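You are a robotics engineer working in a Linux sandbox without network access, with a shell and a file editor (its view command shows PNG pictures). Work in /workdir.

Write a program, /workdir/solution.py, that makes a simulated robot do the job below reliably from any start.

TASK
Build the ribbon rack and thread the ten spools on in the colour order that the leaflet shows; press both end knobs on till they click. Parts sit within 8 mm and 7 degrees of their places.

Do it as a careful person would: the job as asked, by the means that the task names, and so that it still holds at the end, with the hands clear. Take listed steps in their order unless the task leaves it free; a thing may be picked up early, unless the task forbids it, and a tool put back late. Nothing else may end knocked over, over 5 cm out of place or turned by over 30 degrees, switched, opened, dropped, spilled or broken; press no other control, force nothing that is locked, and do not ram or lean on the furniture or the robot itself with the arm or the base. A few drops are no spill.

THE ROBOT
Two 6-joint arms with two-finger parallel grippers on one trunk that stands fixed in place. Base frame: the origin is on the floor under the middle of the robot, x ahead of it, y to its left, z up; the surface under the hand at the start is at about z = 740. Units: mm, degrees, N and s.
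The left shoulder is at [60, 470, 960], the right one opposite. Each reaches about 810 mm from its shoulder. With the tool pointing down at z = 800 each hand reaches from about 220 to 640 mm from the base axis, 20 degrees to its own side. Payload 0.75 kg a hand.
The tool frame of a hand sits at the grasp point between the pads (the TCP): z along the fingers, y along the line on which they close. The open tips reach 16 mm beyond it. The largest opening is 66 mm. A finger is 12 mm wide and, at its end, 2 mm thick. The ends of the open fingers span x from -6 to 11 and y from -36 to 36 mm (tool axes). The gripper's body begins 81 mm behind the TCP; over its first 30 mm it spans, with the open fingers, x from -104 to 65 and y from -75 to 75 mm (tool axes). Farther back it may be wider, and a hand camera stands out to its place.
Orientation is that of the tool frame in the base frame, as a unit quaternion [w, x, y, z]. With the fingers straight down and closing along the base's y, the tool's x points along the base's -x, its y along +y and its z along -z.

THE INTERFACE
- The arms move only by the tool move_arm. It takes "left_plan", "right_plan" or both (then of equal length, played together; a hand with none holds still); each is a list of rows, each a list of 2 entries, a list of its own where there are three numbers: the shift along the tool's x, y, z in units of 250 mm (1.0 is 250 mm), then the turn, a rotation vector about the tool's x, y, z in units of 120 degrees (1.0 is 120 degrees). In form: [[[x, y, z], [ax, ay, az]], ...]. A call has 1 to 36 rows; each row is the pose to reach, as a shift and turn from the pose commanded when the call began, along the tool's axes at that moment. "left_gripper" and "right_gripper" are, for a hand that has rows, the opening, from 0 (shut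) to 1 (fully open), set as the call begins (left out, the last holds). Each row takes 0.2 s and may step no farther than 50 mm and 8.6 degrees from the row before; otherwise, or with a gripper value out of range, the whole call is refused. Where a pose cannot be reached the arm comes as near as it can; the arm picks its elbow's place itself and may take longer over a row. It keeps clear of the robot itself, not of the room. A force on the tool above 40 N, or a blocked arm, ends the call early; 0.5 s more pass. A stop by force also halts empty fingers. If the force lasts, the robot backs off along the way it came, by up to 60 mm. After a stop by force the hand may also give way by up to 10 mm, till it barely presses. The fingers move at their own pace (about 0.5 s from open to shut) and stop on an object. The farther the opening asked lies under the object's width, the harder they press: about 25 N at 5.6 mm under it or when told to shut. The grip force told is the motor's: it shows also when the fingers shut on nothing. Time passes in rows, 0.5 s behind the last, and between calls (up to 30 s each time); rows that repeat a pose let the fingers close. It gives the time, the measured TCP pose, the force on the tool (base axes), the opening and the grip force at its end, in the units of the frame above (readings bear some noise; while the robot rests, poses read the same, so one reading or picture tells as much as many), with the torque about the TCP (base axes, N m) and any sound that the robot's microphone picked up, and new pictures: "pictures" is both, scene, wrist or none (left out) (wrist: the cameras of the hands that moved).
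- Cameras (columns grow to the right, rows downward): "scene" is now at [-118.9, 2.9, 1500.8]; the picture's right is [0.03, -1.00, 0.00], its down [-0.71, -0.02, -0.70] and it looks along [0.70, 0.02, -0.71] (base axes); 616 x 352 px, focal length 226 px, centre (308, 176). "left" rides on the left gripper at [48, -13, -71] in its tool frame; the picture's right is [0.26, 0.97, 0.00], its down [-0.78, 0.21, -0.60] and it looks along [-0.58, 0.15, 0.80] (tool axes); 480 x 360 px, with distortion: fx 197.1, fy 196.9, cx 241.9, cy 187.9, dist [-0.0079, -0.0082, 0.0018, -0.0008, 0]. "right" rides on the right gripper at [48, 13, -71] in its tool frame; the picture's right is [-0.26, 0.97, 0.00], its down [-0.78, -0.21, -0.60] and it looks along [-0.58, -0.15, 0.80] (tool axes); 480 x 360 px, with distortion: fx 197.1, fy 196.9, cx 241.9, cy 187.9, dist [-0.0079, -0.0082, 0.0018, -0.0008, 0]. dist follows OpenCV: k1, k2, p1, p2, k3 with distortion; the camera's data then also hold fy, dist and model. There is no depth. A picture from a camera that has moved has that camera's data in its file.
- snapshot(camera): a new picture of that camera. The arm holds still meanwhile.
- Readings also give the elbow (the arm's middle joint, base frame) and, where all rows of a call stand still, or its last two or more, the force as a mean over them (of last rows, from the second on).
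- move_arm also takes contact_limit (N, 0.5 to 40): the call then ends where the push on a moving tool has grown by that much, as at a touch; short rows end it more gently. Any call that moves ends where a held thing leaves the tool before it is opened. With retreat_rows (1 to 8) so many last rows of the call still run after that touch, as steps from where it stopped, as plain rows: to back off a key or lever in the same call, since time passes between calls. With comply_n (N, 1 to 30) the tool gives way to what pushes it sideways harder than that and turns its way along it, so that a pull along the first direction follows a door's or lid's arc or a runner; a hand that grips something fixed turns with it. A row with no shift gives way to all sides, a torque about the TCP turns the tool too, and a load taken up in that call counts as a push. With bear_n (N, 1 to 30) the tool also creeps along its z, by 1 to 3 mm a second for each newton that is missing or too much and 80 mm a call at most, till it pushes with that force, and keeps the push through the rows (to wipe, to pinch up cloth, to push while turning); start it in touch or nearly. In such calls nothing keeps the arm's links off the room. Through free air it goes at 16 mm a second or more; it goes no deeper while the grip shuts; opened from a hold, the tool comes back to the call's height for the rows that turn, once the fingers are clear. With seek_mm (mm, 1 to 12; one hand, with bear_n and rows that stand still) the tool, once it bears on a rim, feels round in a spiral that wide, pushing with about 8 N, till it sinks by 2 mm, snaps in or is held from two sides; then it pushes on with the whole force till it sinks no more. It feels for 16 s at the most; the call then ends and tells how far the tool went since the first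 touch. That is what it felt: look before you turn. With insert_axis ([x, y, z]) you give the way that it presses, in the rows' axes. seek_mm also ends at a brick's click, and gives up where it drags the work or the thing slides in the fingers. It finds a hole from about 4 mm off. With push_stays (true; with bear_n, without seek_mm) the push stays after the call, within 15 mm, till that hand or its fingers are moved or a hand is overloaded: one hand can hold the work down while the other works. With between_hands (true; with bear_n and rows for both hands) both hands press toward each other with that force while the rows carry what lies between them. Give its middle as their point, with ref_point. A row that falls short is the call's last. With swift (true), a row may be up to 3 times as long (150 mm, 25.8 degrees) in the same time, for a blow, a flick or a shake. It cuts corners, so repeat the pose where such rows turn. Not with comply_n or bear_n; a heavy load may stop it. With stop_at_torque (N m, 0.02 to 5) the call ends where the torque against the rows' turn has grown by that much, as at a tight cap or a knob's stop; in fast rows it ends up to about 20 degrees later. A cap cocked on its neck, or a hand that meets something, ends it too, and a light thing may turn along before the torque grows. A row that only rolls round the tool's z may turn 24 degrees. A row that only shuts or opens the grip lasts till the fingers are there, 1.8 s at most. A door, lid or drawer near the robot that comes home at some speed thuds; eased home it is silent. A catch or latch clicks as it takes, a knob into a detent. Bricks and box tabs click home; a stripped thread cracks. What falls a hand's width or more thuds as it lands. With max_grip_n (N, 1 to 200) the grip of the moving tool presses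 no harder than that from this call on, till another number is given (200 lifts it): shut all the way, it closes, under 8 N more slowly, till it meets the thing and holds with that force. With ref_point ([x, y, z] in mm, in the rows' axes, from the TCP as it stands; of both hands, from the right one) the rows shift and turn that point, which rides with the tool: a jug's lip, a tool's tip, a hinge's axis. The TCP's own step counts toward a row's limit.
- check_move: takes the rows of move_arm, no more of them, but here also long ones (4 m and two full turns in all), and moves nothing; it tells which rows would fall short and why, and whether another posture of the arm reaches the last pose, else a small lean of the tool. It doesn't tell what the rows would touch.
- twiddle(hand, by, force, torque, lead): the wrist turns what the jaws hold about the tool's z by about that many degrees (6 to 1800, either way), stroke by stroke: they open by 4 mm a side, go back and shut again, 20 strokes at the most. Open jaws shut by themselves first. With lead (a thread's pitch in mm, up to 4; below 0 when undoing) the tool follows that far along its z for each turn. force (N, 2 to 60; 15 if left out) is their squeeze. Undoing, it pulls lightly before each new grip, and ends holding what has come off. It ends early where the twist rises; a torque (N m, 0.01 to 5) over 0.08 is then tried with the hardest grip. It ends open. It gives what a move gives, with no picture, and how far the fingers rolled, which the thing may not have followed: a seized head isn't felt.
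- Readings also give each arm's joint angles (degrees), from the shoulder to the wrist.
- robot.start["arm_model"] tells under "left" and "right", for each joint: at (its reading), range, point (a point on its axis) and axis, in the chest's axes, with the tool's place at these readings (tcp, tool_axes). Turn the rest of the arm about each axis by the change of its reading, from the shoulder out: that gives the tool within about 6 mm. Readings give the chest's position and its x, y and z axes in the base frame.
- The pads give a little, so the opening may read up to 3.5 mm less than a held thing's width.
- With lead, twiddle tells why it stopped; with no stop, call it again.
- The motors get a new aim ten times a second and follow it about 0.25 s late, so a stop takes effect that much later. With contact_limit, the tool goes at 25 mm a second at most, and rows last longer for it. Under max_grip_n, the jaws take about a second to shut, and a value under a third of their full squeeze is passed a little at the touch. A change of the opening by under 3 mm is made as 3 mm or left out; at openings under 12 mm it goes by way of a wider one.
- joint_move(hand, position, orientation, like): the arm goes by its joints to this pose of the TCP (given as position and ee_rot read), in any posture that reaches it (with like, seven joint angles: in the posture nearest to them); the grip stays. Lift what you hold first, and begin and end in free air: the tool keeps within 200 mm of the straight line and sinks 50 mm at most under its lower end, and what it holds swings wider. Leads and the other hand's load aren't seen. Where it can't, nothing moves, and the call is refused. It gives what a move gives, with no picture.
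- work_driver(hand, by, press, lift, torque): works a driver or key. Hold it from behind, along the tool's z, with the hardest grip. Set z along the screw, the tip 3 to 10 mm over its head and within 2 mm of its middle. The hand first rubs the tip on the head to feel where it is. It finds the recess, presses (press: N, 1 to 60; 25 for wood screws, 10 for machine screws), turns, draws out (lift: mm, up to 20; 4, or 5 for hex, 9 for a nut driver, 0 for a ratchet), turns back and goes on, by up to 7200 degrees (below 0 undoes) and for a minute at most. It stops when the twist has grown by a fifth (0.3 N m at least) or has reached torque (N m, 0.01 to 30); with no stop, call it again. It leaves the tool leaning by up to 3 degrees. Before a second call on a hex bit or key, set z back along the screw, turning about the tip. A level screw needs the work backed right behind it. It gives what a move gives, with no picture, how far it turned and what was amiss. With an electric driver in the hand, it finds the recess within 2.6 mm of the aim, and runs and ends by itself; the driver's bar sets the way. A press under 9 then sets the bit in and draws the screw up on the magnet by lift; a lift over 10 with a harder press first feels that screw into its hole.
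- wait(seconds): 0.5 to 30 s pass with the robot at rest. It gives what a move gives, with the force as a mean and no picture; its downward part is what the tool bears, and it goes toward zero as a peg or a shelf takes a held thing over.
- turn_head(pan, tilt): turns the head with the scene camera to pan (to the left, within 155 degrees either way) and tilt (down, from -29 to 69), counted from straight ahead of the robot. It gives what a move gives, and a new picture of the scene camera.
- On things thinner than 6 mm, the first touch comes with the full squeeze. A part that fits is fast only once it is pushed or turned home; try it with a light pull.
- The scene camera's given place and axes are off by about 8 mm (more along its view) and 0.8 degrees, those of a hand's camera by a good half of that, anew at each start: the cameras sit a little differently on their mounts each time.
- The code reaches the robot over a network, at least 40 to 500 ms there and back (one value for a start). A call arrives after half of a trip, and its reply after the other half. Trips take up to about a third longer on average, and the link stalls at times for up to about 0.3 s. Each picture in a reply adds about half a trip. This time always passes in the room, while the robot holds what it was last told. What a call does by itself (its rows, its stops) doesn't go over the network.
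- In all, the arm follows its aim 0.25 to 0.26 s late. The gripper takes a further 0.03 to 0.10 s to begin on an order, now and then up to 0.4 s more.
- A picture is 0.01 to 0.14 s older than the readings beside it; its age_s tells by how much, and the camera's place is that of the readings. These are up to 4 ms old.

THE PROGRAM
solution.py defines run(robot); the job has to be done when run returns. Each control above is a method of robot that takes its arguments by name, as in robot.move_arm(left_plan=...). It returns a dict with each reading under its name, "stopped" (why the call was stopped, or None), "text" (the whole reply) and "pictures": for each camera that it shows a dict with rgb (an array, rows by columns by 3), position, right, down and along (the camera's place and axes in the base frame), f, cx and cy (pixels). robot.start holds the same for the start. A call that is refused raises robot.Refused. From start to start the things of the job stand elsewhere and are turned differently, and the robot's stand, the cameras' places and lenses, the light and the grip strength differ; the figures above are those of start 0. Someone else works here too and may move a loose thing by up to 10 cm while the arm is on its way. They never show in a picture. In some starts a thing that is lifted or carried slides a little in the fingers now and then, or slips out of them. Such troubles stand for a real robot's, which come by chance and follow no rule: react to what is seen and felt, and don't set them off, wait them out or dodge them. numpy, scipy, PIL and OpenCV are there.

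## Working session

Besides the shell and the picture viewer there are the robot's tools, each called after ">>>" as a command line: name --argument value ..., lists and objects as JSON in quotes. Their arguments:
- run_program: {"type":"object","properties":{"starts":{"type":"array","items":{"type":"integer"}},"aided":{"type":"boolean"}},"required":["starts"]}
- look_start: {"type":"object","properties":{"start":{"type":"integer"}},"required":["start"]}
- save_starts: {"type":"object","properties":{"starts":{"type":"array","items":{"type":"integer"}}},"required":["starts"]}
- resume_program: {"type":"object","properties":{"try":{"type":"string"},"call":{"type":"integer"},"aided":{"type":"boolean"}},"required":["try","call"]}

Start 0 reads:
time: 0.0
left_position: [321.9, 147.1, 1000.4]
left_ee_rot: [-0.006, 0.002, 1.0, 0.008]
left_contact_force: [0.3, 0.3, 0.3]
left_wrist_torque: [0.02, 0.02, -0.01]
left_opening: 66.1
left_finger_force: 0.1
left_joint angles: [50.9, 12.4, 0.0, 85.3, 0.0, 83.5, 50.7]
left_elbow: [136.9, 375.0, 1240.1]
right_position: [275.7, -85.8, 1076.4]
right_ee_rot: [-0.005, -0.003, 1.0, -0.009]
right_contact_force: [0.4, 0.6, 0.4]
right_wrist_torque: [0.0, 0.0, 0.0]
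right_opening: 66.1
right_finger_force: 0.1
right_joint angles: [60.7, 17.9, 0.0, 62.7, 0.1, 100.7, 60.3]
right_elbow: [133.0, -340.0, 1226.9]
chest position: [-0.0, 0.1, 959.8]
chest axes: [[1.0, 0.0, 0.0], [0.0, 1.0, 0.0], [0.0, 0.0, 1.0]]
head pan, tilt: [1.9, 45.5]
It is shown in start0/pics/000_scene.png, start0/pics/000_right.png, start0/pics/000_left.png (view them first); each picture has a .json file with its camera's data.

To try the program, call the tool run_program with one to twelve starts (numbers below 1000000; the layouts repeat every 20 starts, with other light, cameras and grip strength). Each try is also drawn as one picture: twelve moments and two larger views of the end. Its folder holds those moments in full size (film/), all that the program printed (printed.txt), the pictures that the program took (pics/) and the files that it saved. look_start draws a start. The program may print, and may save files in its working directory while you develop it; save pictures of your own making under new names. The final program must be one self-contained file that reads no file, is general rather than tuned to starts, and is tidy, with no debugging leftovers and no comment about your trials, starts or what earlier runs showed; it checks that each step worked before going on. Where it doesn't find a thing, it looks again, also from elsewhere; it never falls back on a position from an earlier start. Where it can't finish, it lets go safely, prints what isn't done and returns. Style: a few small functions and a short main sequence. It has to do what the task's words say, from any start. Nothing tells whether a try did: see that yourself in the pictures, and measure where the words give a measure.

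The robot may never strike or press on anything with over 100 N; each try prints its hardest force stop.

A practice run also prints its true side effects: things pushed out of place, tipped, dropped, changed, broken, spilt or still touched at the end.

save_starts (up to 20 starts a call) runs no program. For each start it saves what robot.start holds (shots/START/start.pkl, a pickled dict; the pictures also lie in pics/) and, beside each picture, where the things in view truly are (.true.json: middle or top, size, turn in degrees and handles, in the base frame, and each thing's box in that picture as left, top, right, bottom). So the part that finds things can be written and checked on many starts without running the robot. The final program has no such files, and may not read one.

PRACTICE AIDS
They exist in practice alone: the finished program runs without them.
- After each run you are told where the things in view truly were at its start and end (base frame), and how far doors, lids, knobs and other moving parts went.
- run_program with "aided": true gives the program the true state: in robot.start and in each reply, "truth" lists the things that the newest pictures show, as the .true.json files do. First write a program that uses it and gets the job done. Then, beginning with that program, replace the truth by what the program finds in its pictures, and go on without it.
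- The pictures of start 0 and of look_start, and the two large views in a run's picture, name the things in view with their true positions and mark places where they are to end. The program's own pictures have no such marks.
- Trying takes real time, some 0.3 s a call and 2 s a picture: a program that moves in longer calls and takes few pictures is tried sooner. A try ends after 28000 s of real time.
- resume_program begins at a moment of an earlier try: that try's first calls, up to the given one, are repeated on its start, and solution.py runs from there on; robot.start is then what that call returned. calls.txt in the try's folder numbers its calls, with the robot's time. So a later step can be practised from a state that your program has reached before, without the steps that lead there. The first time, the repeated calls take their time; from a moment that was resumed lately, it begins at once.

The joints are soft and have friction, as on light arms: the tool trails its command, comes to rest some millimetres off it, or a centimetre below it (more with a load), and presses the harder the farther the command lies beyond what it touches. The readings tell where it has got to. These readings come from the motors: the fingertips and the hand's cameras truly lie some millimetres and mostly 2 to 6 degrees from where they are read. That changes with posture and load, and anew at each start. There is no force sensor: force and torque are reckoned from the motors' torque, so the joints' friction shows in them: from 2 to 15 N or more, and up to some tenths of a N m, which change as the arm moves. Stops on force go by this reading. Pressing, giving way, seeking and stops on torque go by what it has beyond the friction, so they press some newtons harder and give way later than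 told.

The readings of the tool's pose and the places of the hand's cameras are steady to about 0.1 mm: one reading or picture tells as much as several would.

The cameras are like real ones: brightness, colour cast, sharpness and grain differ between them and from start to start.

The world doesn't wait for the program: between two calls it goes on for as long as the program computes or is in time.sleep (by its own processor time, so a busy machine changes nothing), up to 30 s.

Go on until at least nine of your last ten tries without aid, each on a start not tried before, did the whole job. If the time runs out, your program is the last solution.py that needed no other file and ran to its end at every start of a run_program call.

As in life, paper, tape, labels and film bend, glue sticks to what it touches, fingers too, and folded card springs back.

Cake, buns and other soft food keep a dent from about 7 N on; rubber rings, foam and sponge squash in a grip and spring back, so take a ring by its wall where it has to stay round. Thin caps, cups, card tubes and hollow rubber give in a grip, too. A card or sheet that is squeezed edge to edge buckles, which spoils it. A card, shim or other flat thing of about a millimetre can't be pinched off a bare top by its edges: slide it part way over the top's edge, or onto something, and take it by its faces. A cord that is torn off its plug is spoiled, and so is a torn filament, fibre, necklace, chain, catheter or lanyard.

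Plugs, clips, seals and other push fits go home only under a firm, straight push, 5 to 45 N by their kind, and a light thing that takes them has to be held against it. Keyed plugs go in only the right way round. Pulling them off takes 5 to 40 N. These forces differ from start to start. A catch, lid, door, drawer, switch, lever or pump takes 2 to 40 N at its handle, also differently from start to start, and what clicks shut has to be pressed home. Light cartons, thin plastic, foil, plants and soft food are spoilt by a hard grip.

```bash
cd /workdir; ls -laR . | head -50; cat start0/pics/*.json; nproc; free -g; python3 -c "import cv2, scipy, numpy; print(cv2.__version__, scipy.__version__, numpy.__version__)"; python3 --version
```

```text
.:
total 16
drwxr-xr-x  4 agent agent 4096 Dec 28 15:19 .
drwxr-xr-x 22 root  root  4096 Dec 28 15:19 ..
drwxr-xr-x  2 agent agent 4096 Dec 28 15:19 pics
drwxr-xr-x  3 agent agent 4096 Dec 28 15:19 start0

./pics:
total 8
drwxr-xr-x 2 agent agent 4096 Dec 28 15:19 .
drwxr-xr-x 4 agent agent 4096 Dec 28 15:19 ..

./start0:
total 12
drwxr-xr-x 3 agent agent 4096 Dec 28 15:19 .
drwxr-xr-x 4 agent agent 4096 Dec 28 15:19 ..
drwxr-xr-x 2 agent agent 4096 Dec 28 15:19 pics

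./start0/pics:
total 856
drwxr-xr-x 2 agent agent   4096 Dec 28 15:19 .
drwxr-xr-x 3 agent agent   4096 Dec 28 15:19 ..
-rw-r--r-- 1 agent agent    276 Jan  1  1970 000_left.json
-rw-r--r-- 1 agent agent 280142 Jan  1  1970 000_left.png
-rw-r--r-- 1 agent agent    277 Jan  1  1970 000_right.json
-rw-r--r-- 1 agent agent 273517 Jan  1  1970 000_right.png
-rw-r--r-- 1 agent agent    195 Jan  1  1970 000_scene.json
-rw-r--r-- 1 agent agent 298824 Jan  1  1970 000_scene.png
{"position": [275.1, 133.3, 1071.2], "right": [-0.2522, 0.9674, 0.0196], "down": [0.7839, 0.1924, 0.5904], "along": [0.5674, 0.1643, -0.8069], "f": 197.1, "cx": 241.9, "cy": 187.9, "fy": 196.9, "dist": [-0.0079, -0.0082, 0.0018, -0.0008, 0], "model": "radial", "age_s": 0.086}{"position": [227.7, -72.5, 1147.1], "right": [0.2501, 0.968, -0.0199], "down": [0.7833, -0.1902, 0.5919], "along": [0.5692, -0.1636, -0.8057], "f": 197.1, "cx": 241.9, "cy": 187.9, "fy": 196.9, "dist": [-0.0079, -0.0082, 0.0018, -0.0008, 0], "model": "radial", "age_s": 0.073}{"position": [-118.9, 2.9, 1500.8], "right": [0.0327, -0.9995, 0.0], "down": [-0.7132, -0.0233, -0.7006], "along": [0.7002, 0.0229, -0.7136], "f": 225.5, "cx": 308.0, "cy": 176.0, "age_s": 0.067}2
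               total        used        free      shared  buff/cache   available
Mem:               3           0           3           0           0           3
Swap:              0           0           0
4.12.0 1.16.1 2.3.5
Python 3.13.15
```

View /workdir/start0/pics/000_scene.png

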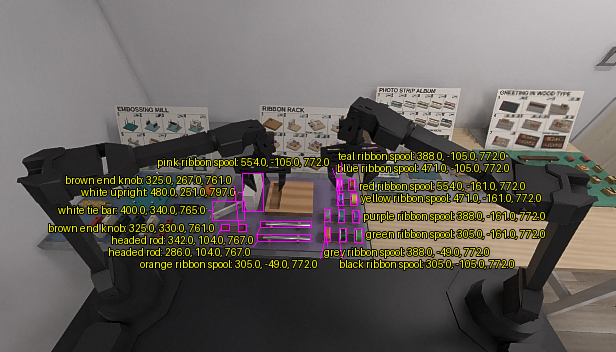

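View /workdir/start0/pics/000_right.png

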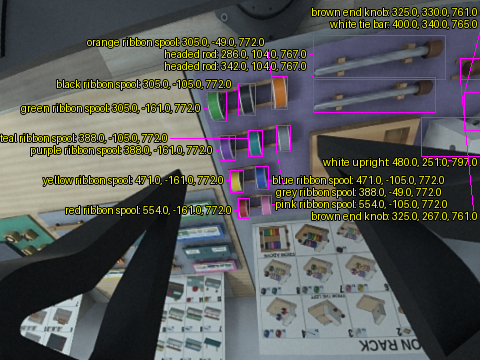

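View /workdir/start0/pics/000_left.png

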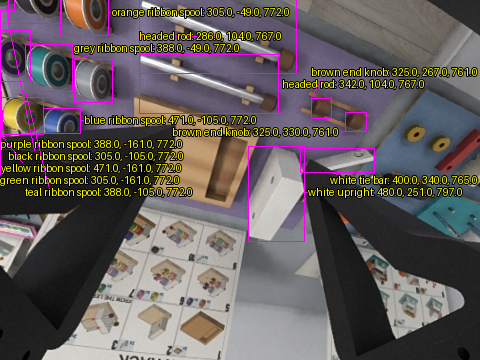

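>>> save_starts --starts '[0,1,2,3,4,5,6,7,8,9,10,11,12,13,14,15,16,17,18,19]'

```text
shots/0: start.pkl, pics/000_scene.true.json, pics/000_right.true.json, pics/000_left.true.json
shots/1: start.pkl, pics/000_scene.true.json, pics/000_right.true.json, pics/000_left.true.json
shots/2: start.pkl, pics/000_scene.true.json, pics/000_right.true.json, pics/000_left.true.json
shots/3: start.pkl, pics/000_scene.true.json, pics/000_right.true.json, pics/000_left.true.json
shots/4: start.pkl, pics/000_scene.true.json, pics/000_right.true.json, pics/000_left.true.json
shots/5: start.pkl, pics/000_scene.true.json, pics/000_right.true.json, pics/000_left.true.json
shots/6: start.pkl, pics/000_scene.true.json, pics/000_right.true.json, pics/000_left.true.json
shots/7: start.pkl, pics/000_scene.true.json, pics/000_right.true.json, pics/000_left.true.json
shots/8: start.pkl, pics/000_scene.true.json, pics/000_right.true.json, pics/000_left.true.json
shots/9: start.pkl, pics/000_scene.true.json, pics/000_right.true.json, pics/000_left.true.json
shots/10: start.pkl, pics/000_scene.true.json, pics/000_right.true.json, pics/000_left.true.json
shots/11: start.pkl, pics/000_scene.true.json, pics/000_right.true.json, pics/000_left.true.json
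shots/12: start.pkl, pics/000_scene.true.json, pics/000_right.true.json, pics/000_left.true.json
shots/13: start.pkl, pics/000_scene.true.json, pics/000_right.true.json, pics/000_left.true.json
shots/14: start.pkl, pics/000_scene.true.json, pics/000_right.true.json, pics/000_left.true.json
shots/15: start.pkl, pics/000_scene.true.json, pics/000_right.true.json, pics/000_left.true.json
shots/16: start.pkl, pics/000_scene.true.json, pics/000_right.true.json, pics/000_left.true.json
shots/17: start.pkl, pics/000_scene.true.json, pics/000_right.true.json, pics/000_left.true.json
shots/18: start.pkl, pics/000_scene.true.json, pics/000_right.true.json, pics/000_left.true.json
shots/19: start.pkl, pics/000_scene.true.json, pics/000_right.true.json, pics/000_left.true.json
```

>>> look_start --start 1

```text
time: 0.0
left_position: [349.5, 45.5, 1022.5]
left_ee_rot: [-0.007, 0.003, 1.0, 0.01]
left_contact_force: [-0.3, 0.1, 0.1]
left_wrist_torque: [0.04, -0.01, 0.0]
left_opening: 66.0
left_finger_force: 0.2
left_joint angles: [55.7, 35.7, 0.0, 44.0, 0.1, 101.6, 55.3]
left_elbow: [186.0, 285.9, 1169.0]
right_position: [382.1, -222.9, 1022.1]
right_ee_rot: [-0.009, -0.002, 1.0, -0.007]
right_contact_force: [0.0, 0.1, -0.5]
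right_wrist_torque: [0.02, -0.02, -0.01]
right_opening: 66.0
right_finger_force: 0.1
right_joint angles: [37.5, 10.2, 0.0, 84.2, 0.0, 87.0, 37.2]
right_elbow: [147.8, -401.9, 1245.0]
chest position: [-0.0, 0.2, 960.1]
chest axes: [[1.0, 0.0, 0.0], [0.0, 1.0, 0.0], [0.0, 0.0, 1.0]]
head pan, tilt: [7.6, 59.0]
pictures: runs/002_start1/pics/000_scene.png, runs/002_start1/pics/000_right.png, runs/002_start1/pics/000_left.png
```

```bash
cd /workdir; ls -R shots/0 runs; cat shots/0/pics/000_scene.true.json; echo; python3 -c "
import pickle
s=pickle.load(open('shots/0/start.pkl','rb'))
for k,v in s.items():
    if k!='pictures': print(k, v)
for k,v in s['pictures'].items(): print(k, {a:b for a,b in v.items() if a!='rgb'})
"
```

```text
runs:
002_start1

runs/002_start1:
pics

runs/002_start1/pics:
000_left.json
000_left.png
000_right.json
000_right.png
000_scene.json
000_scene.png

shots/0:
pics
start.pkl

shots/0/pics:
000_left.json
000_left.png
000_left.true.json
000_right.json
000_right.png
000_right.true.json
000_scene.json
000_scene.png
000_scene.true.json
{"time_s": 0.0, "things": [{"name": "white upright", "centre": [480.0, 251.0, 797.0], "size": [42.0, 140.0, 97.0], "yaw": -90.0, "tilt": 0, "foot_top_z": [749.0, 846.0], "box": [242, 173, 263, 211]}, {"name": "headed rod", "centre": [342.0, 104.0, 767.0], "size": [24.0, 24.0, 189.0], "yaw": 0.0, "tilt": 90, "foot_top_z": [754.0, 780.0], "box": [260, 221, 311, 227]}, {"name": "blue ribbon spool", "centre": [471.0, -105.0, 772.0], "size": [48.0, 48.0, 20.0], "yaw": 0.0, "tilt": 90, "foot_top_z": [743.0, 802.0], "box": [337, 193, 343, 205]}, {"name": "purple ribbon spool", "centre": [388.0, -161.0, 772.0], "size": [48.0, 48.0, 20.0], "yaw": 0.0, "tilt": 90, "foot_top_z": [743.0, 802.0], "box": [352, 210, 359, 222]}, {"name":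 "pink ribbon spool", "centre": [554.0, -105.0, 772.0], "size": [48.0, 48.0, 20.0], "yaw": 0.0, "tilt": 90, "foot_top_z": [743.0, 802.0], "box": [336, 179, 342, 190]}, {"name": "grey ribbon spool", "centre": [388.0, -49.0, 772.0], "size": [48.0, 48.0, 20.0], "yaw": 0.0, "tilt": 90, "foot_top_z": [743.0, 802.0], "box": [324, 209, 330, 221]}, {"name": "black ribbon spool", "centre": [305.0, -105.0, 772.0], "size": [48.0, 48.0, 20.0], "yaw": 0.0, "tilt": 90, "foot_top_z": [743.0, 802.0], "box": [339, 228, 346, 241]}, {"name": "headed rod", "centre": [286.0, 104.0, 767.0], "size": [24.0, 24.0, 189.0], "yaw": 0.0, "tilt": 90, "foot_top_z": [754.0, 780.0], "box": [257, 234, 310, 241]}, {"name": "red ribbon spool", "centre": [554.0, -161.0, 772.0], "size": [48.0, 48.0, 20.0], "yaw": 0.0, "tilt": 90, "foot_top_z": [743.0, 802.0], "box": [348, 179, 355, 190]}, {"name": "orange ribbon spool", "centre": [305.0, -49.0, 772.0], "size": [48.0, 48.0, 20.0], "yaw": 0.0, "tilt": 90, "foot_top_z": [743.0, 802.0], "box": [324, 227, 330, 241]}, {"name": "yellow ribbon spool", "centre": [471.0, -161.0, 772.0], "size": [48.0, 48.0, 20.0], "yaw": 0.0, "tilt": 90, "foot_top_z": [743.0, 802.0], "box": [350, 193, 357, 205]}, {"name": "green ribbon spool", "centre": [305.0, -161.0, 772.0], "size": [48.0, 48.0, 20.0], "yaw": 0.0, "tilt": 90, "foot_top_z": [743.0, 802.0], "box": [354, 228, 362, 242]}, {"name": "teal ribbon spool", "centre": [388.0, -105.0, 772.0], "size": [48.0, 48.0, 20.0], "yaw": 0.0, "tilt": 90, "foot_top_z": [743.0, 802.0], "box": [338, 209, 344, 222]}, {"name": "white tie bar", "centre": [400.0, 340.0, 765.0], "size": [8.0, 120.0, 32.0], "yaw": 35.0, "tilt": 0, "foot_top_z": [749.0, 781.0], "box": [212, 201, 244, 220]}, {"name": "brown end knob", "centre": [325.0, 330.0, 761.0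], "size": [24.0, 24.0, 21.0], "yaw": 0.0, "tilt": 90, "foot_top_z": [746.0, 775.0], "box": [221, 224, 229, 230]}, {"name": "brown end knob", "centre": [325.0, 267.0, 761.0], "size": [24.0, 24.0, 21.0], "yaw": 0.0, "tilt": 90, "foot_top_z": [746.0, 775.0], "box": [238, 224, 246, 231]}]}
stopped None
text time: 0.0
left_position: [321.9, 147.1, 1000.4]
left_ee_rot: [-0.006, 0.002, 1.0, 0.008]
left_contact_force: [0.3, 0.3, 0.3]
left_wrist_torque: [0.02, 0.02, -0.01]
left_opening: 66.1
left_finger_force: 0.1
left_joint angles: [50.9, 12.4, 0.0, 85.3, 0.0, 83.5, 50.7]
left_elbow: [136.9, 375.0, 1240.1]
right_position: [275.7, -85.8, 1076.4]
right_ee_rot: [-0.005, -0.003, 1.0, -0.009]
right_contact_force: [0.4, 0.6, 0.4]
right_wrist_torque: [0.0, 0.0, 0.0]
right_opening: 66.1
right_finger_force: 0.1
right_joint angles: [60.7, 17.9, 0.0, 62.7, 0.1, 100.7, 60.3]
right_elbow: [133.0, -340.0, 1226.9]
chest position: [-0.0, 0.1, 959.8]
chest axes: [[1.0, 0.0, 0.0], [0.0, 1.0, 0.0], [0.0, 0.0, 1.0]]
head pan, tilt: [1.9, 45.5]
time 0.0
left_position [321.9, 147.1, 1000.4]
left_ee_rot [-0.006, 0.002, 1.0, 0.008]
left_contact_force [0.3, 0.3, 0.3]
left_wrist_torque [0.02, 0.02, -0.01]
left_opening 66.1
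left_finger_force 0.1
left_joint angles [50.9, 12.4, 0.0, 85.3, 0.0, 83.5, 50.7]
left_elbow [136.9, 375.0, 1240.1]
right_position [275.7, -85.8, 1076.4]
right_ee_rot [-0.005, -0.003, 1.0, -0.009]
right_contact_force [0.4, 0.6, 0.4]
right_wrist_torque [0.0, 0.0, 0.0]
right_opening 66.1
right_finger_force 0.1
right_joint angles [60.7, 17.9, 0.0, 62.7, 0.1, 100.7, 60.3]
right_elbow [133.0, -340.0, 1226.9]
chest position [-0.0, 0.1, 959.8]
chest axes [[1.0, 0.0, 0.0], [0.0, 1.0, 0.0], [0.0, 0.0, 1.0]]
head pan, tilt [1.9, 45.5]
arm_model {'left': {'at': [50.95, 12.44, 0.0, 85.27, 0.01, 83.51, 50.74], 'range': [[-175.0, 175.0], [-104.0, 70.0], [0.0, 0.0], [2.0, 178.0], [-175.0, 175.0], [-105.0, 126.0], [-175.0, 175.0]], 'point': [[60.0, 470.0, -48.0], [60.0, 470.0, 0.0], [60.0, 470.0, 0.0], [137.4, 374.7, 280.1], [262.2, 220.8, 253.3], [324.7, 143.8, 239.9], [323.2, 145.5, 135.2]], 'axis': [[0.0, 0.0, -1.0], [0.7766, 0.63, 0.0], [0.0, 0.0, 0.0], [0.7766, 0.63, 0.0], [-0.6244, 0.7695, 0.1342], [0.7765, 0.6301, -0.0002], [0.0136, -0.0164, 0.9998]], 'slides': [False, False, False, False, False, False, False], 'tcp': [322.0, 147.1, 40.2], 'tool_axes': [[-0.9999, 0.0027, 0.0128], [0.0029, 0.9999, 0.0164], [-0.0128, 0.0164, -0.9998]]}, 'right': {'at': [60.65, 17.93, 0.0, 62.66, 0.08, 100.65, 60.25], 'range': [[-175.0, 175.0], [-104.0, 70.0], [0.0, 0.0], [2.0, 178.0], [-175.0, 175.0], [-105.0, 126.0], [-175.0, 175.0]], 'point': [[60.0, -470.0, -48.1], [60.0, -470.0, 0.0], [60.0, -470.0, 0.0], [133.0, -340.1, 267.1], [229.7, -168.1, 299.8], [278.1, -82.1, 316.2], [276.8, -84.0, 211.5]], 'axis': [[0.0, 0.0, 1.0], [-0.8717, 0.4901, 0.0], [0.0, 0.0, 0.0], [-0.8717, 0.4901, 0.0], [0.4835, 0.8599, 0.1635], [-0.8718, 0.4899, 0.0013], [-0.0118, -0.0182, -0.9998]], 'slides': [False, False, False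, False, False, False, False], 'tcp': [275.8, -85.8, 116.5], 'tool_axes': [[-0.9999, -0.0064, 0.0111], [-0.0066, 0.9998, -0.0181], [-0.011, -0.0182, -0.9998]]}}
scene {'position': array([-118.9,    2.9, 1500.8]), 'right': array([ 0.0327, -0.9995,  0.    ]), 'down': array([-0.7132, -0.0233, -0.7006]), 'along': array([ 0.7002,  0.0229, -0.7136]), 'f': 225.5, 'cx': 308.0, 'cy': 176.0, 'age_s': 0.067}
right {'position': array([ 227.7,  -72.5, 1147.1]), 'right': array([ 0.2501,  0.968 , -0.0199]), 'down': array([ 0.7833, -0.1902,  0.5919]), 'along': array([ 0.5692, -0.1636, -0.8057]), 'f': 197.1, 'cx': 241.9, 'cy': 187.9, 'fy': 196.9, 'dist': array([-0.0079, -0.0082,  0.0018, -0.0008,  0.    ]), 'model': 'radial', 'age_s': 0.073}
left {'position': array([ 275.1,  133.3, 1071.2]), 'right': array([-0.2522,  0.9674,  0.0196]), 'down': array([0.7839, 0.1924, 0.5904]), 'along': array([ 0.5674,  0.1643, -0.8069]), 'f': 197.1, 'cx': 241.9, 'cy': 187.9, 'fy': 196.9, 'dist': array([-0.0079, -0.0082,  0.0018, -0.0008,  0.    ]), 'model': 'radial', 'age_s': 0.086}
```

View /workdir/runs/002_start1/pics/000_scene.png

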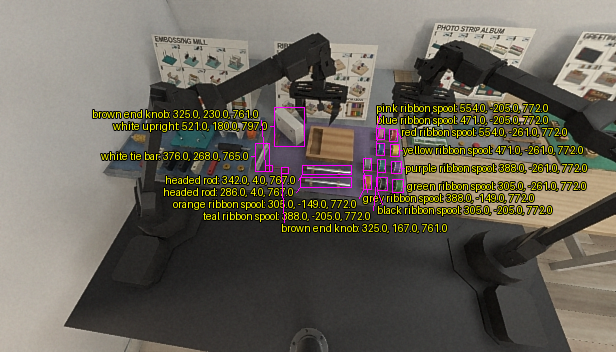

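```bash
cd /workdir; python3 -c "
import json,pickle
for i in range(20):
    t={}
    allt=[]
    for c in ['scene','left','right']:
        for th in json.load(open(f'shots/{i}/pics/000_{c}.true.json'))['things']:
            k=(th['name'],tuple(th['centre']))
            if k not in t: t[k]=th
    s=pickle.load(open(f'shots/{i}/start.pkl','rb'))
    print('---',i,s['left_position'],s['right_position'],s['head pan, tilt'],s['chest position'], s['pictures']['scene']['f'], s['pictures']['left']['f'])
    sp=[(k[0].split()[0],k[1][:2]) for k in sorted(t,key=lambda k:k[1]) if 'spool' in k[0]]
    print('   ',' '.join(f'{a}:{int(b[0])},{int(b[1])}' for a,b in sp))
    for k in sorted(t):
        if 'spool' in k[0]: continue
        th=t[k]; print('   ',th['name'],th['centre'],th['size'],th['yaw'],th['tilt'], {a:b for a,b in th.items() if a not in ('name','centre','size','yaw','tilt','box','foot_top_z')})
"
mkdir -p view; python3 -c "
import cv2
for i in [0,1]:
  ims=[cv2.imread(f'shots/{i}/pics/000_{c}.png') for c in ['scene','left','right']]
  for c,im in zip(['scene','left','right'],ims):
    cv2.imwrite(f'view/s{i}_{c}.png',cv2.resize(im,None,fx=3,fy=3,interpolation=cv2.INTER_CUBIC))
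"
```

```text
--- 0 [321.9, 147.1, 1000.4] [275.7, -85.8, 1076.4] [1.9, 45.5] [-0.0, 0.1, 959.8] 225.5 197.1
    green:305,-161 black:305,-105 orange:305,-49 purple:388,-161 teal:388,-105 grey:388,-49 yellow:471,-161 blue:471,-105 red:554,-161 pink:554,-105
    brown end knob [325.0, 267.0, 761.0] [24.0, 24.0, 21.0] 0.0 90 {}
    brown end knob [325.0, 330.0, 761.0] [24.0, 24.0, 21.0] 0.0 90 {}
    headed rod [286.0, 104.0, 767.0] [24.0, 24.0, 189.0] 0.0 90 {}
    headed rod [342.0, 104.0, 767.0] [24.0, 24.0, 189.0] 0.0 90 {}
    white tie bar [400.0, 340.0, 765.0] [8.0, 120.0, 32.0] 35.0 0 {}
    white upright [480.0, 251.0, 797.0] [42.0, 140.0, 97.0] -90.0 0 {}
--- 1 [349.5, 45.5, 1022.5] [382.1, -222.9, 1022.1] [7.6, 59.0] [-0.0, 0.2, 960.1] 219.3 197.1
    green:305,-261 black:305,-205 orange:305,-149 purple:388,-261 teal:388,-205 grey:388,-149 yellow:471,-261 blue:471,-205 red:554,-261 pink:554,-205
    brown end knob [325.0, 167.0, 761.0] [24.0, 24.0, 21.0] 0.0 90 {}
    brown end knob [325.0, 230.0, 761.0] [24.0, 24.0, 21.0] 0.0 90 {}
    headed rod [286.0, 4.0, 767.0] [24.0, 24.0, 189.0] 0.0 90 {}
    headed rod [342.0, 4.0, 767.0] [24.0, 24.0, 189.0] 0.0 90 {}
    white tie bar [376.0, 268.0, 765.0] [8.0, 120.0, 32.0] -97.0 0 {}
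    white upright [521.0, 180.0, 797.0] [42.0, 140.0, 97.0] 138.0 0 {}
--- 2 [345.9, 234.8, 1023.7] [342.0, -83.0, 964.5] [7.5, 50.3] [-0.0, -0.1, 960.0] 233.3 197.1
    green:305,-111 black:305,-55 orange:305,1 purple:388,-111 teal:388,-55 grey:388,1 yellow:471,-111 blue:471,-55 red:554,-111 pink:554,-55
    brown end knob [325.0, 317.0, 761.0] [24.0, 24.0, 21.0] 0.0 90 {}
    brown end knob [325.0, 380.0, 761.0] [24.0, 24.0, 21.0] 0.0 90 {}
    headed rod [286.0, 154.0, 767.0] [24.0, 24.0, 189.0] 0.0 90 {}
    headed rod [342.0, 154.0, 767.0] [24.0, 24.0, 189.0] 0.0 90 {}
    white tie bar [551.0, 408.0, 765.0] [8.0, 120.0, 32.0] -99.0 0 {}
    white upright [433.0, 353.0, 797.0] [42.0, 140.0, 97.0] -94.0 0 {}
--- 3 [387.5, 154.7, 965.3] [323.0, -143.7, 1018.7] [6.5, 54.5] [0.0, 0.0, 960.2] 292.2 197.1
    green:305,-211 black:305,-155 orange:305,-99 purple:388,-211 teal:388,-155 grey:388,-99 yellow:471,-211 blue:471,-155 red:554,-211 pink:554,-155
    brown end knob [325.0, 217.0, 761.0] [24.0, 24.0, 21.0] 0.0 90 {}
    brown end knob [325.0, 280.0, 761.0] [24.0, 24.0, 21.0] 0.0 90 {}
    headed rod [286.0, 54.0, 767.0] [24.0, 24.0, 189.0] 0.0 90 {}
    headed rod [342.0, 54.0, 767.0] [24.0, 24.0, 189.0] 0.0 90 {}
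    white tie bar [579.0, 219.0, 765.0] [8.0, 120.0, 32.0] -168.0 0 {}
    white upright [419.0, 251.0, 797.0] [42.0, 140.0, 97.0] -151.0 0 {}
--- 4 [336.0, 109.1, 1045.3] [381.5, -168.1, 965.4] [-16.5, 44.6] [-0.1, -0.1, 959.9] 223.1 197.1
    green:305,-211 black:305,-155 orange:305,-99 purple:388,-211 teal:388,-155 grey:388,-99 yellow:471,-211 blue:471,-155 red:554,-211 pink:554,-155
    brown end knob [325.0, 217.0, 761.0] [24.0, 24.0, 21.0] 0.0 90 {}
    brown end knob [325.0, 280.0, 761.0] [24.0, 24.0, 21.0] 0.0 90 {}
    headed rod [286.0, 54.0, 767.0] [24.0, 24.0, 189.0] 0.0 90 {}
    headed rod [342.0, 54.0, 767.0] [24.0, 24.0, 189.0] 0.0 90 {}
    white tie bar [420.0, 314.0, 765.0] [8.0, 120.0, 32.0] -105.0 0 {}
    white upright [480.0, 201.0, 797.0] [42.0, 140.0, 97.0] -90.0 0 {}
--- 5 [388.2, 374.3, 1031.3] [283.1, -50.6, 1050.7] [-1.0, 52.7] [0.2, 0.1, 960.1] 254.2 197.1
    green:355,-61 black:355,-5 orange:355,51 purple:438,-61 teal:438,-5 grey:438,51 yellow:521,-61 blue:521,-5 red:604,-61 pink:604,-5
    brown end knob [375.0, 367.0, 761.0] [24.0, 24.0, 21.0] 0.0 90 {}
    brown end knob [375.0, 430.0, 761.0] [24.0, 24.0, 21.0] 0.0 90 {}
    headed rod [336.0, 204.0, 767.0] [24.0, 24.0, 189.0] 0.0 90 {}
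    headed rod [392.0, 204.0, 767.0] [24.0, 24.0, 189.0] 0.0 90 {}
    white tie bar [530.0, 434.0, 765.0] [8.0, 120.0, 32.0] -90.0 0 {}
    white upright [530.0, 351.0, 797.0] [42.0, 140.0, 97.0] -90.0 0 {}
--- 6 [434.3, 371.0, 1014.7] [350.2, -20.2, 963.5] [16.9, 57.4] [-0.1, -0.1, 959.8] 269.9 197.1
    green:355,-61 black:355,-5 orange:355,51 purple:438,-61 teal:438,-5 grey:438,51 yellow:521,-61 blue:521,-5 red:604,-61 pink:604,-5
    brown end knob [375.0, 367.0, 761.0] [24.0, 24.0, 21.0] 0.0 90 {}
    brown end knob [375.0, 430.0, 761.0] [24.0, 24.0, 21.0] 0.0 90 {}
    headed rod [336.0, 204.0, 767.0] [24.0, 24.0, 189.0] 0.0 90 {}
    headed rod [392.0, 204.0, 767.0] [24.0, 24.0, 189.0] 0.0 90 {}
    white tie bar [590.0, 435.0, 765.0] [8.0, 120.0, 32.0] 124.0 0 {}
    white upright [530.0, 351.0, 797.0] [42.0, 140.0, 97.0] -90.0 0 {}
--- 7 [389.4, 406.9, 989.9] [350.3, 5.9, 962.9] [22.1, 59.1] [0.0, 0.1, 960.1] 255.3 197.1
    green:305,-61 black:305,-5 orange:305,51 purple:388,-61 teal:388,-5 grey:388,51 yellow:471,-61 blue:471,-5 red:554,-61 pink:554,-5
    brown end knob [325.0, 367.0, 761.0] [24.0, 24.0, 21.0] 0.0 90 {}
    brown end knob [325.0, 430.0, 761.0] [24.0, 24.0, 21.0] 0.0 90 {}
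    headed rod [286.0, 204.0, 767.0] [24.0, 24.0, 189.0] 0.0 90 {}
    headed rod [342.0, 204.0, 767.0] [24.0, 24.0, 189.0] 0.0 90 {}
    white tie bar [604.0, 251.0, 765.0] [8.0, 120.0, 32.0] -178.0 0 {}
    white upright [480.0, 351.0, 797.0] [42.0, 140.0, 97.0] -90.0 0 {}
--- 8 [321.7, 146.9, 1030.8] [280.2, -67.7, 1052.6] [19.2, 57.7] [-0.0, 0.0, 960.0] 223.1 197.1
    green:305,-161 black:305,-105 orange:305,-49 purple:388,-161 teal:388,-105 grey:388,-49 yellow:471,-161 blue:471,-105 red:554,-161 pink:554,-105
    brown end knob [325.0, 267.0, 761.0] [24.0, 24.0, 21.0] 0.0 90 {}
    brown end knob [325.0, 330.0, 761.0] [24.0, 24.0, 21.0] 0.0 90 {}
    headed rod [286.0, 104.0, 767.0] [24.0, 24.0, 189.0] 0.0 90 {}
    headed rod [342.0, 104.0, 767.0] [24.0, 24.0, 189.0] 0.0 90 {}
    white tie bar [372.0, 310.0, 765.0] [8.0, 120.0, 32.0] -14.0 0 {}
    white upright [480.0, 251.0, 797.0] [42.0, 140.0, 97.0] -90.0 0 {}
--- 9 [364.5, 204.8, 988.7] [322.8, -143.3, 990.4] [19.9, 57.7] [-0.1, 0.2, 960.0] 274.7 197.1
    green:405,-161 black:405,-105 orange:405,-49 purple:488,-161 teal:488,-105 grey:488,-49 yellow:571,-161 blue:571,-105 red:654,-161 pink:654,-105
    brown end knob [425.0, 267.0, 761.0] [24.0, 24.0, 21.0] 0.0 90 {}
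    brown end knob [425.0, 330.0, 761.0] [24.0, 24.0, 21.0] 0.0 90 {}
    headed rod [386.0, 104.0, 767.0] [24.0, 24.0, 189.0] 0.0 90 {}
    headed rod [442.0, 104.0, 767.0] [24.0, 24.0, 189.0] 0.0 90 {}
    white tie bar [580.0, 334.0, 765.0] [8.0, 120.0, 32.0] -90.0 0 {}
    white upright [580.0, 251.0, 797.0] [42.0, 140.0, 97.0] -90.0 0 {}
--- 10 [357.3, 217.4, 1033.3] [332.3, -118.8, 1008.1] [8.1, 59.7] [-0.0, 0.1, 960.1] 285.5 197.1
    green:355,-161 black:355,-105 orange:355,-49 purple:438,-161 teal:438,-105 grey:438,-49 yellow:521,-161 blue:521,-105 red:604,-161 pink:604,-105
    brown end knob [375.0, 267.0, 761.0] [24.0, 24.0, 21.0] 0.0 90 {}
    brown end knob [375.0, 330.0, 761.0] [24.0, 24.0, 21.0] 0.0 90 {}
    headed rod [336.0, 104.0, 767.0] [24.0, 24.0, 189.0] 0.0 90 {}
    headed rod [392.0, 104.0, 767.0] [24.0, 24.0, 189.0] 0.0 90 {}
    white tie bar [608.0, 285.0, 765.0] [8.0, 120.0, 32.0] 5.0 0 {}
    white upright [432.0, 326.0, 797.0] [42.0, 140.0, 97.0] 2.0 0 {}
--- 11 [304.4, 181.9, 1093.2] [277.5, -79.2, 1082.7] [-4.2, 53.8] [-0.2, 0.1, 959.9] 212.9 197.1
    green:305,-111 black:305,-55 orange:305,1 purple:388,-111 teal:388,-55 grey:388,1 yellow:471,-111 blue:471,-55 red:554,-111 pink:554,-55
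    brown end knob [325.0, 317.0, 761.0] [24.0, 24.0, 21.0] 0.0 90 {}
    brown end knob [325.0, 380.0, 761.0] [24.0, 24.0, 21.0] 0.0 90 {}
    headed rod [286.0, 154.0, 767.0] [24.0, 24.0, 189.0] 0.0 90 {}
    headed rod [342.0, 154.0, 767.0] [24.0, 24.0, 189.0] 0.0 90 {}
    white tie bar [392.0, 364.0, 765.0] [8.0, 120.0, 32.0] -1.0 0 {}
    white upright [501.0, 308.0, 797.0] [42.0, 140.0, 97.0] -77.0 0 {}
--- 12 [324.7, 140.4, 1040.0] [309.9, -171.2, 1059.2] [-6.1, 45.7] [0.1, -0.1, 959.9] 248.8 197.1
    green:355,-211 black:355,-155 orange:355,-99 purple:438,-211 teal:438,-155 grey:438,-99 yellow:521,-211 blue:521,-155 red:604,-211 pink:604,-155
    brown end knob [375.0, 217.0, 761.0] [24.0, 24.0, 21.0] 0.0 90 {}
    brown end knob [375.0, 280.0, 761.0] [24.0, 24.0, 21.0] 0.0 90 {}
    headed rod [336.0, 54.0, 767.0] [24.0, 24.0, 189.0] 0.0 90 {}
    headed rod [392.0, 54.0, 767.0] [24.0, 24.0, 189.0] 0.0 90 {}
    white tie bar [634.0, 248.0, 765.0] [8.0, 120.0, 32.0] -168.0 0 {}
    white upright [474.0, 241.0, 797.0] [42.0, 140.0, 97.0] 38.0 0 {}
--- 13 [374.9, 184.9, 1013.7] [279.3, -71.9, 1046.4] [-14.0, 61.9] [0.1, 0.1, 960.1] 212.4 197.1
    green:305,-161 black:305,-105 orange:305,-49 purple:388,-161 teal:388,-105 grey:388,-49 yellow:471,-161 blue:471,-105 red:554,-161 pink:554,-105
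    brown end knob [325.0, 267.0, 761.0] [24.0, 24.0, 21.0] 0.0 90 {}
    brown end knob [325.0, 330.0, 761.0] [24.0, 24.0, 21.0] 0.0 90 {}
    headed rod [286.0, 104.0, 767.0] [24.0, 24.0, 189.0] 0.0 90 {}
    headed rod [342.0, 104.0, 767.0] [24.0, 24.0, 189.0] 0.0 90 {}
    white tie bar [513.0, 370.0, 765.0] [8.0, 120.0, 32.0] -100.0 0 {}
    white upright [468.0, 263.0, 797.0] [42.0, 140.0, 97.0] 71.0 0 {}
--- 14 [331.8, 120.4, 1000.4] [327.0, -132.7, 1022.6] [-0.1, 47.3] [-0.0, 0.1, 960.1] 264.2 197.1
    green:405,-211 black:405,-155 orange:405,-99 purple:488,-211 teal:488,-155 grey:488,-99 yellow:571,-211 blue:571,-155 red:654,-211 pink:654,-155
    brown end knob [425.0, 217.0, 761.0] [24.0, 24.0, 21.0] 0.0 90 {}
    brown end knob [425.0, 280.0, 761.0] [24.0, 24.0, 21.0] 0.0 90 {}
    headed rod [386.0, 54.0, 767.0] [24.0, 24.0, 189.0] 0.0 90 {}
    headed rod [442.0, 54.0, 767.0] [24.0, 24.0, 189.0] 0.0 90 {}
    white tie bar [568.0, 337.0, 756.0] [8.0, 120.0, 32.0] 93.0 0 {}
    white upright [580.0, 201.0, 797.0] [42.0, 140.0, 97.0] -90.0 0 {}
--- 15 [429.9, 383.9, 1037.3] [287.4, -10.9, 1039.2] [33.5, 59.5] [0.1, 0.2, 959.9] 265.4 197.1
    green:305,-61 black:305,-5 orange:305,51 purple:388,-61 teal:388,-5 grey:388,51 yellow:471,-61 blue:471,-5 red:554,-61 pink:554,-5
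    brown end knob [325.0, 367.0, 761.0] [24.0, 24.0, 21.0] 0.0 90 {}
    brown end knob [325.0, 430.0, 761.0] [24.0, 24.0, 21.0] 0.0 90 {}
    headed rod [286.0, 204.0, 767.0] [24.0, 24.0, 189.0] 0.0 90 {}
    headed rod [342.0, 204.0, 767.0] [24.0, 24.0, 189.0] 0.0 90 {}
    white tie bar [448.0, 493.0, 753.0] [8.0, 120.0, 32.0] 104.0 90 {}
    white upright [480.0, 351.0, 797.0] [42.0, 140.0, 97.0] -90.0 0 {}
--- 16 [370.4, 193.7, 1000.5] [277.5, -77.4, 1079.7] [9.7, 45.1] [0.2, -0.0, 960.1] 233.5 197.1
    green:305,-161 black:305,-105 orange:305,-49 purple:388,-161 teal:388,-105 grey:388,-49 yellow:471,-161 blue:471,-105 red:554,-161 pink:554,-105
    brown end knob [325.0, 267.0, 761.0] [24.0, 24.0, 21.0] 0.0 90 {}
    brown end knob [325.0, 330.0, 761.0] [24.0, 24.0, 21.0] 0.0 90 {}
    headed rod [286.0, 104.0, 767.0] [24.0, 24.0, 189.0] 0.0 90 {}
    headed rod [342.0, 104.0, 767.0] [24.0, 24.0, 189.0] 0.0 90 {}
    white tie bar [573.0, 350.0, 765.0] [8.0, 120.0, 32.0] 114.0 0 {}
    white upright [480.0, 251.0, 797.0] [42.0, 140.0, 97.0] -90.0 0 {}
--- 17 [269.7, 105.8, 1076.7] [313.3, -729.8, 1050.2] [12.4, 58.6] [-0.1, 0.1, 959.8] 229.7 197.1
    green:405,-211 black:405,-155 orange:405,-99 purple:488,-211 teal:488,-155 grey:488,-99 yellow:571,-211 blue:571,-155 red:654,-211 pink:654,-155
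    brown end knob [425.0, 217.0, 761.0] [24.0, 24.0, 21.0] 0.0 90 {}
    brown end knob [425.0, 280.0, 761.0] [24.0, 24.0, 21.0] 0.0 90 {}
    headed rod [386.0, 54.0, 767.0] [24.0, 24.0, 189.0] 0.0 90 {}
    headed rod [442.0, 54.0, 767.0] [24.0, 24.0, 189.0] 0.0 90 {}
    white tie bar [549.0, 299.0, 765.0] [8.0, 120.0, 32.0] -89.0 0 {}
    white upright [580.0, 201.0, 797.0] [42.0, 140.0, 97.0] -90.0 0 {}
--- 18 [315.8, 160.4, 1032.2] [326.9, -134.0, 1049.1] [16.2, 57.9] [0.0, -0.0, 960.0] 216.6 197.1
    green:355,-161 black:355,-105 orange:355,-49 purple:438,-161 teal:438,-105 grey:438,-49 yellow:521,-161 blue:521,-105 red:604,-161 pink:604,-105
    brown end knob [375.0, 267.0, 761.0] [24.0, 24.0, 21.0] 0.0 90 {}
    brown end knob [375.0, 330.0, 761.0] [24.0, 24.0, 21.0] 0.0 90 {}
    headed rod [336.0, 104.0, 767.0] [24.0, 24.0, 189.0] 0.0 90 {}
    headed rod [392.0, 104.0, 767.0] [24.0, 24.0, 189.0] 0.0 90 {}
    white tie bar [650.0, 349.0, 765.0] [8.0, 120.0, 32.0] 113.0 0 {}
    white upright [520.0, 261.0, 797.0] [42.0, 140.0, 97.0] 88.0 0 {}
--- 19 [320.3, 151.1, 1010.9] [371.3, -190.5, 1006.8] [0.0, 48.0] [-0.2, -0.0, 960.1] 248.9 197.1
    green:305,-211 black:305,-155 orange:305,-99 purple:388,-211 teal:388,-155 grey:388,-99 yellow:471,-211 blue:471,-155 red:554,-211 pink:554,-155
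    brown end knob [325.0, 217.0, 761.0] [24.0, 24.0, 21.0] 0.0 90 {}
    brown end knob [325.0, 280.0, 761.0] [24.0, 24.0, 21.0] 0.0 90 {}
    headed rod [286.0, 54.0, 767.0] [24.0, 24.0, 189.0] 0.0 90 {}
    headed rod [342.0, 54.0, 767.0] [24.0, 24.0, 189.0] 0.0 90 {}
    white tie bar [608.0, 325.0, 756.0] [8.0, 120.0, 32.0] -97.0 0 {}
    white upright [514.0, 196.0, 797.0] [42.0, 140.0, 97.0] -105.0 0 {}
```

View /workdir/view/s0_left.png

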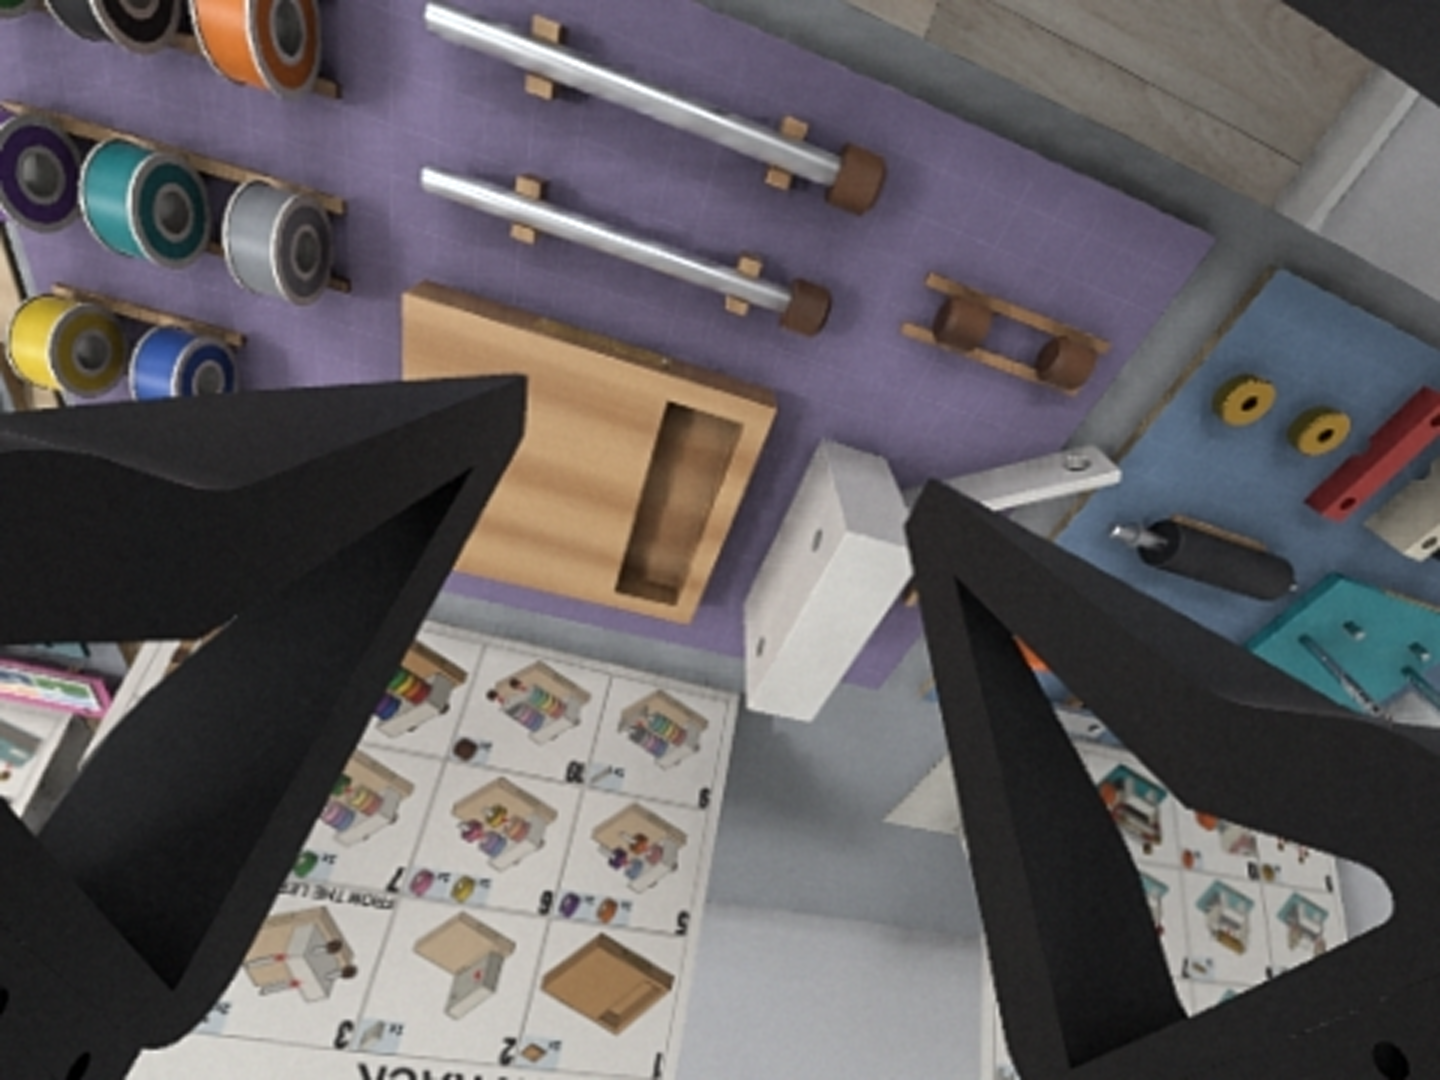

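View /workdir/view/s0_scene.png

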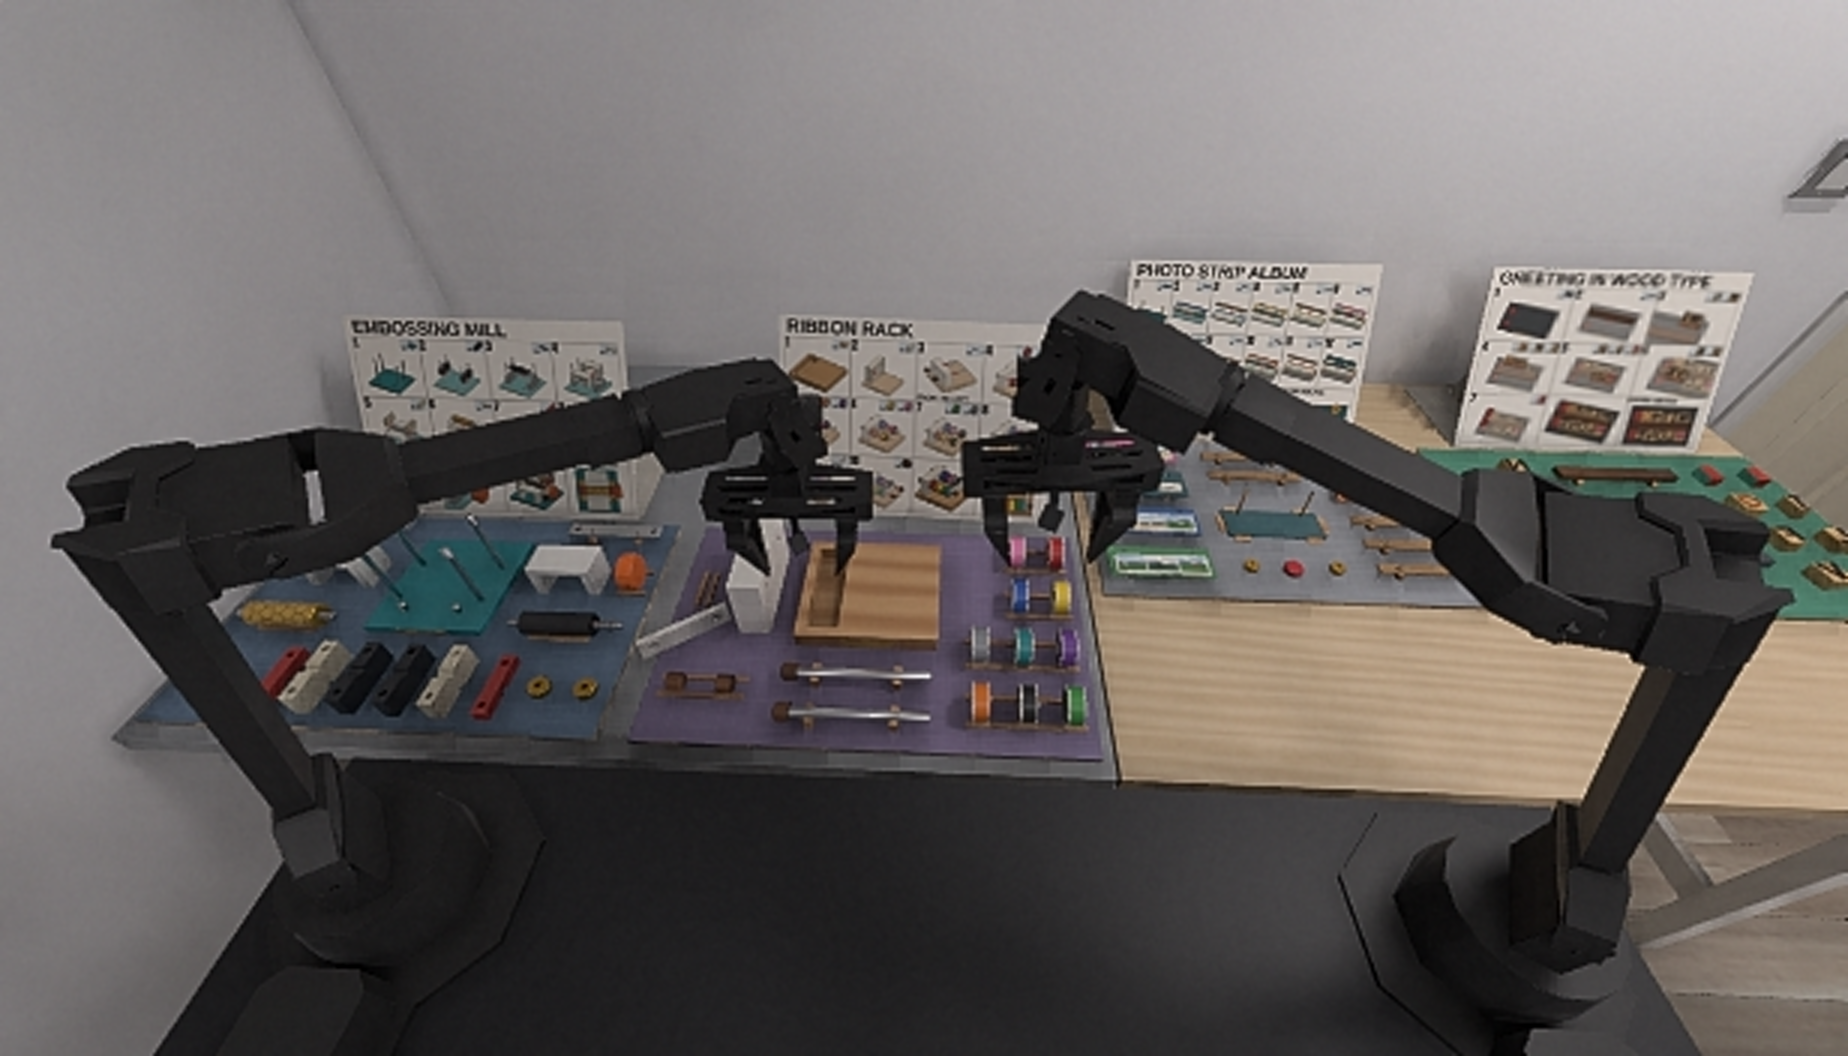

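```bash
cd /workdir; cat > solution.py <<'EOF'
import numpy as np, cv2, os, sys
from scipy.spatial.transform import Rotation as Rot

def quat_R(q): return Rot.from_quat([q[1],q[2],q[3],q[0]]).as_matrix()
DOWN=np.array([[-1,0,0],[0,1,0],[0,0,-1.]])
def Rx(a): return Rot.from_euler('x',a,degrees=True).as_matrix()
def Ry(a): return Rot.from_euler('y',a,degrees=True).as_matrix()
def Rz(a): return Rot.from_euler('z',a,degrees=True).as_matrix()
class Arm:
    def __init__(s,robot,side):
        s.robot=robot; s.side=side
        s.p=np.array(robot.start[side+'_position'],float); s.R=quat_R(robot.start[side+'_ee_rot'])
    def go(s,p,R,grip=None,step=40,hold=0,**kw):
        p=np.array(p,float)
        d=s.R.T@(p-s.p); rv=Rot.from_matrix(s.R.T@R).as_rotvec(degrees=True)
        n=int(max(1,np.ceil(np.linalg.norm(d)/step),np.ceil(np.linalg.norm(rv)/8)))
        rows=[[list(d*k/n/250),list(rv*k/n/120)] for k in range(1,n+1)]
        rows+= [rows[-1]]*hold
        a={s.side+'_plan':rows}
        if grip is not None: a[s.side+'_gripper']=grip
        r=s.robot.move_arm(**a,**kw)
        s.p=p; s.R=R
        e=Rot.from_matrix(quat_R(r[s.side+'_ee_rot'])@R.T).as_rotvec(degrees=True)
        print(s.side,'cmd',p.round(1),'err',(np.array(r[s.side+'_position'])-p).round(1),e.round(1),'F',r[s.side+'_contact_force'],r['stopped'], r['time'])
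        return r
def run(robot):
    print(os.getcwd(), os.listdir('.'), os.path.exists('/workdir/shots'), sys.version)
    L=Arm(robot,'left'); Rr=Arm(robot,'right')
    Rr.go([300,-300,1050],DOWN)
    r=L.go([400,110,1000],Ry(-30)@DOWN,pictures='both')
    print(r['text'])
    for y in (190,110,30):
        for z in (940,860):
            r=L.go([540,y,z+20],Ry(-35)@DOWN,pictures='wrist')
    r=robot.snapshot(camera='left'); print(r['text'], r.keys())
EOF
```

```text
(no output)
```

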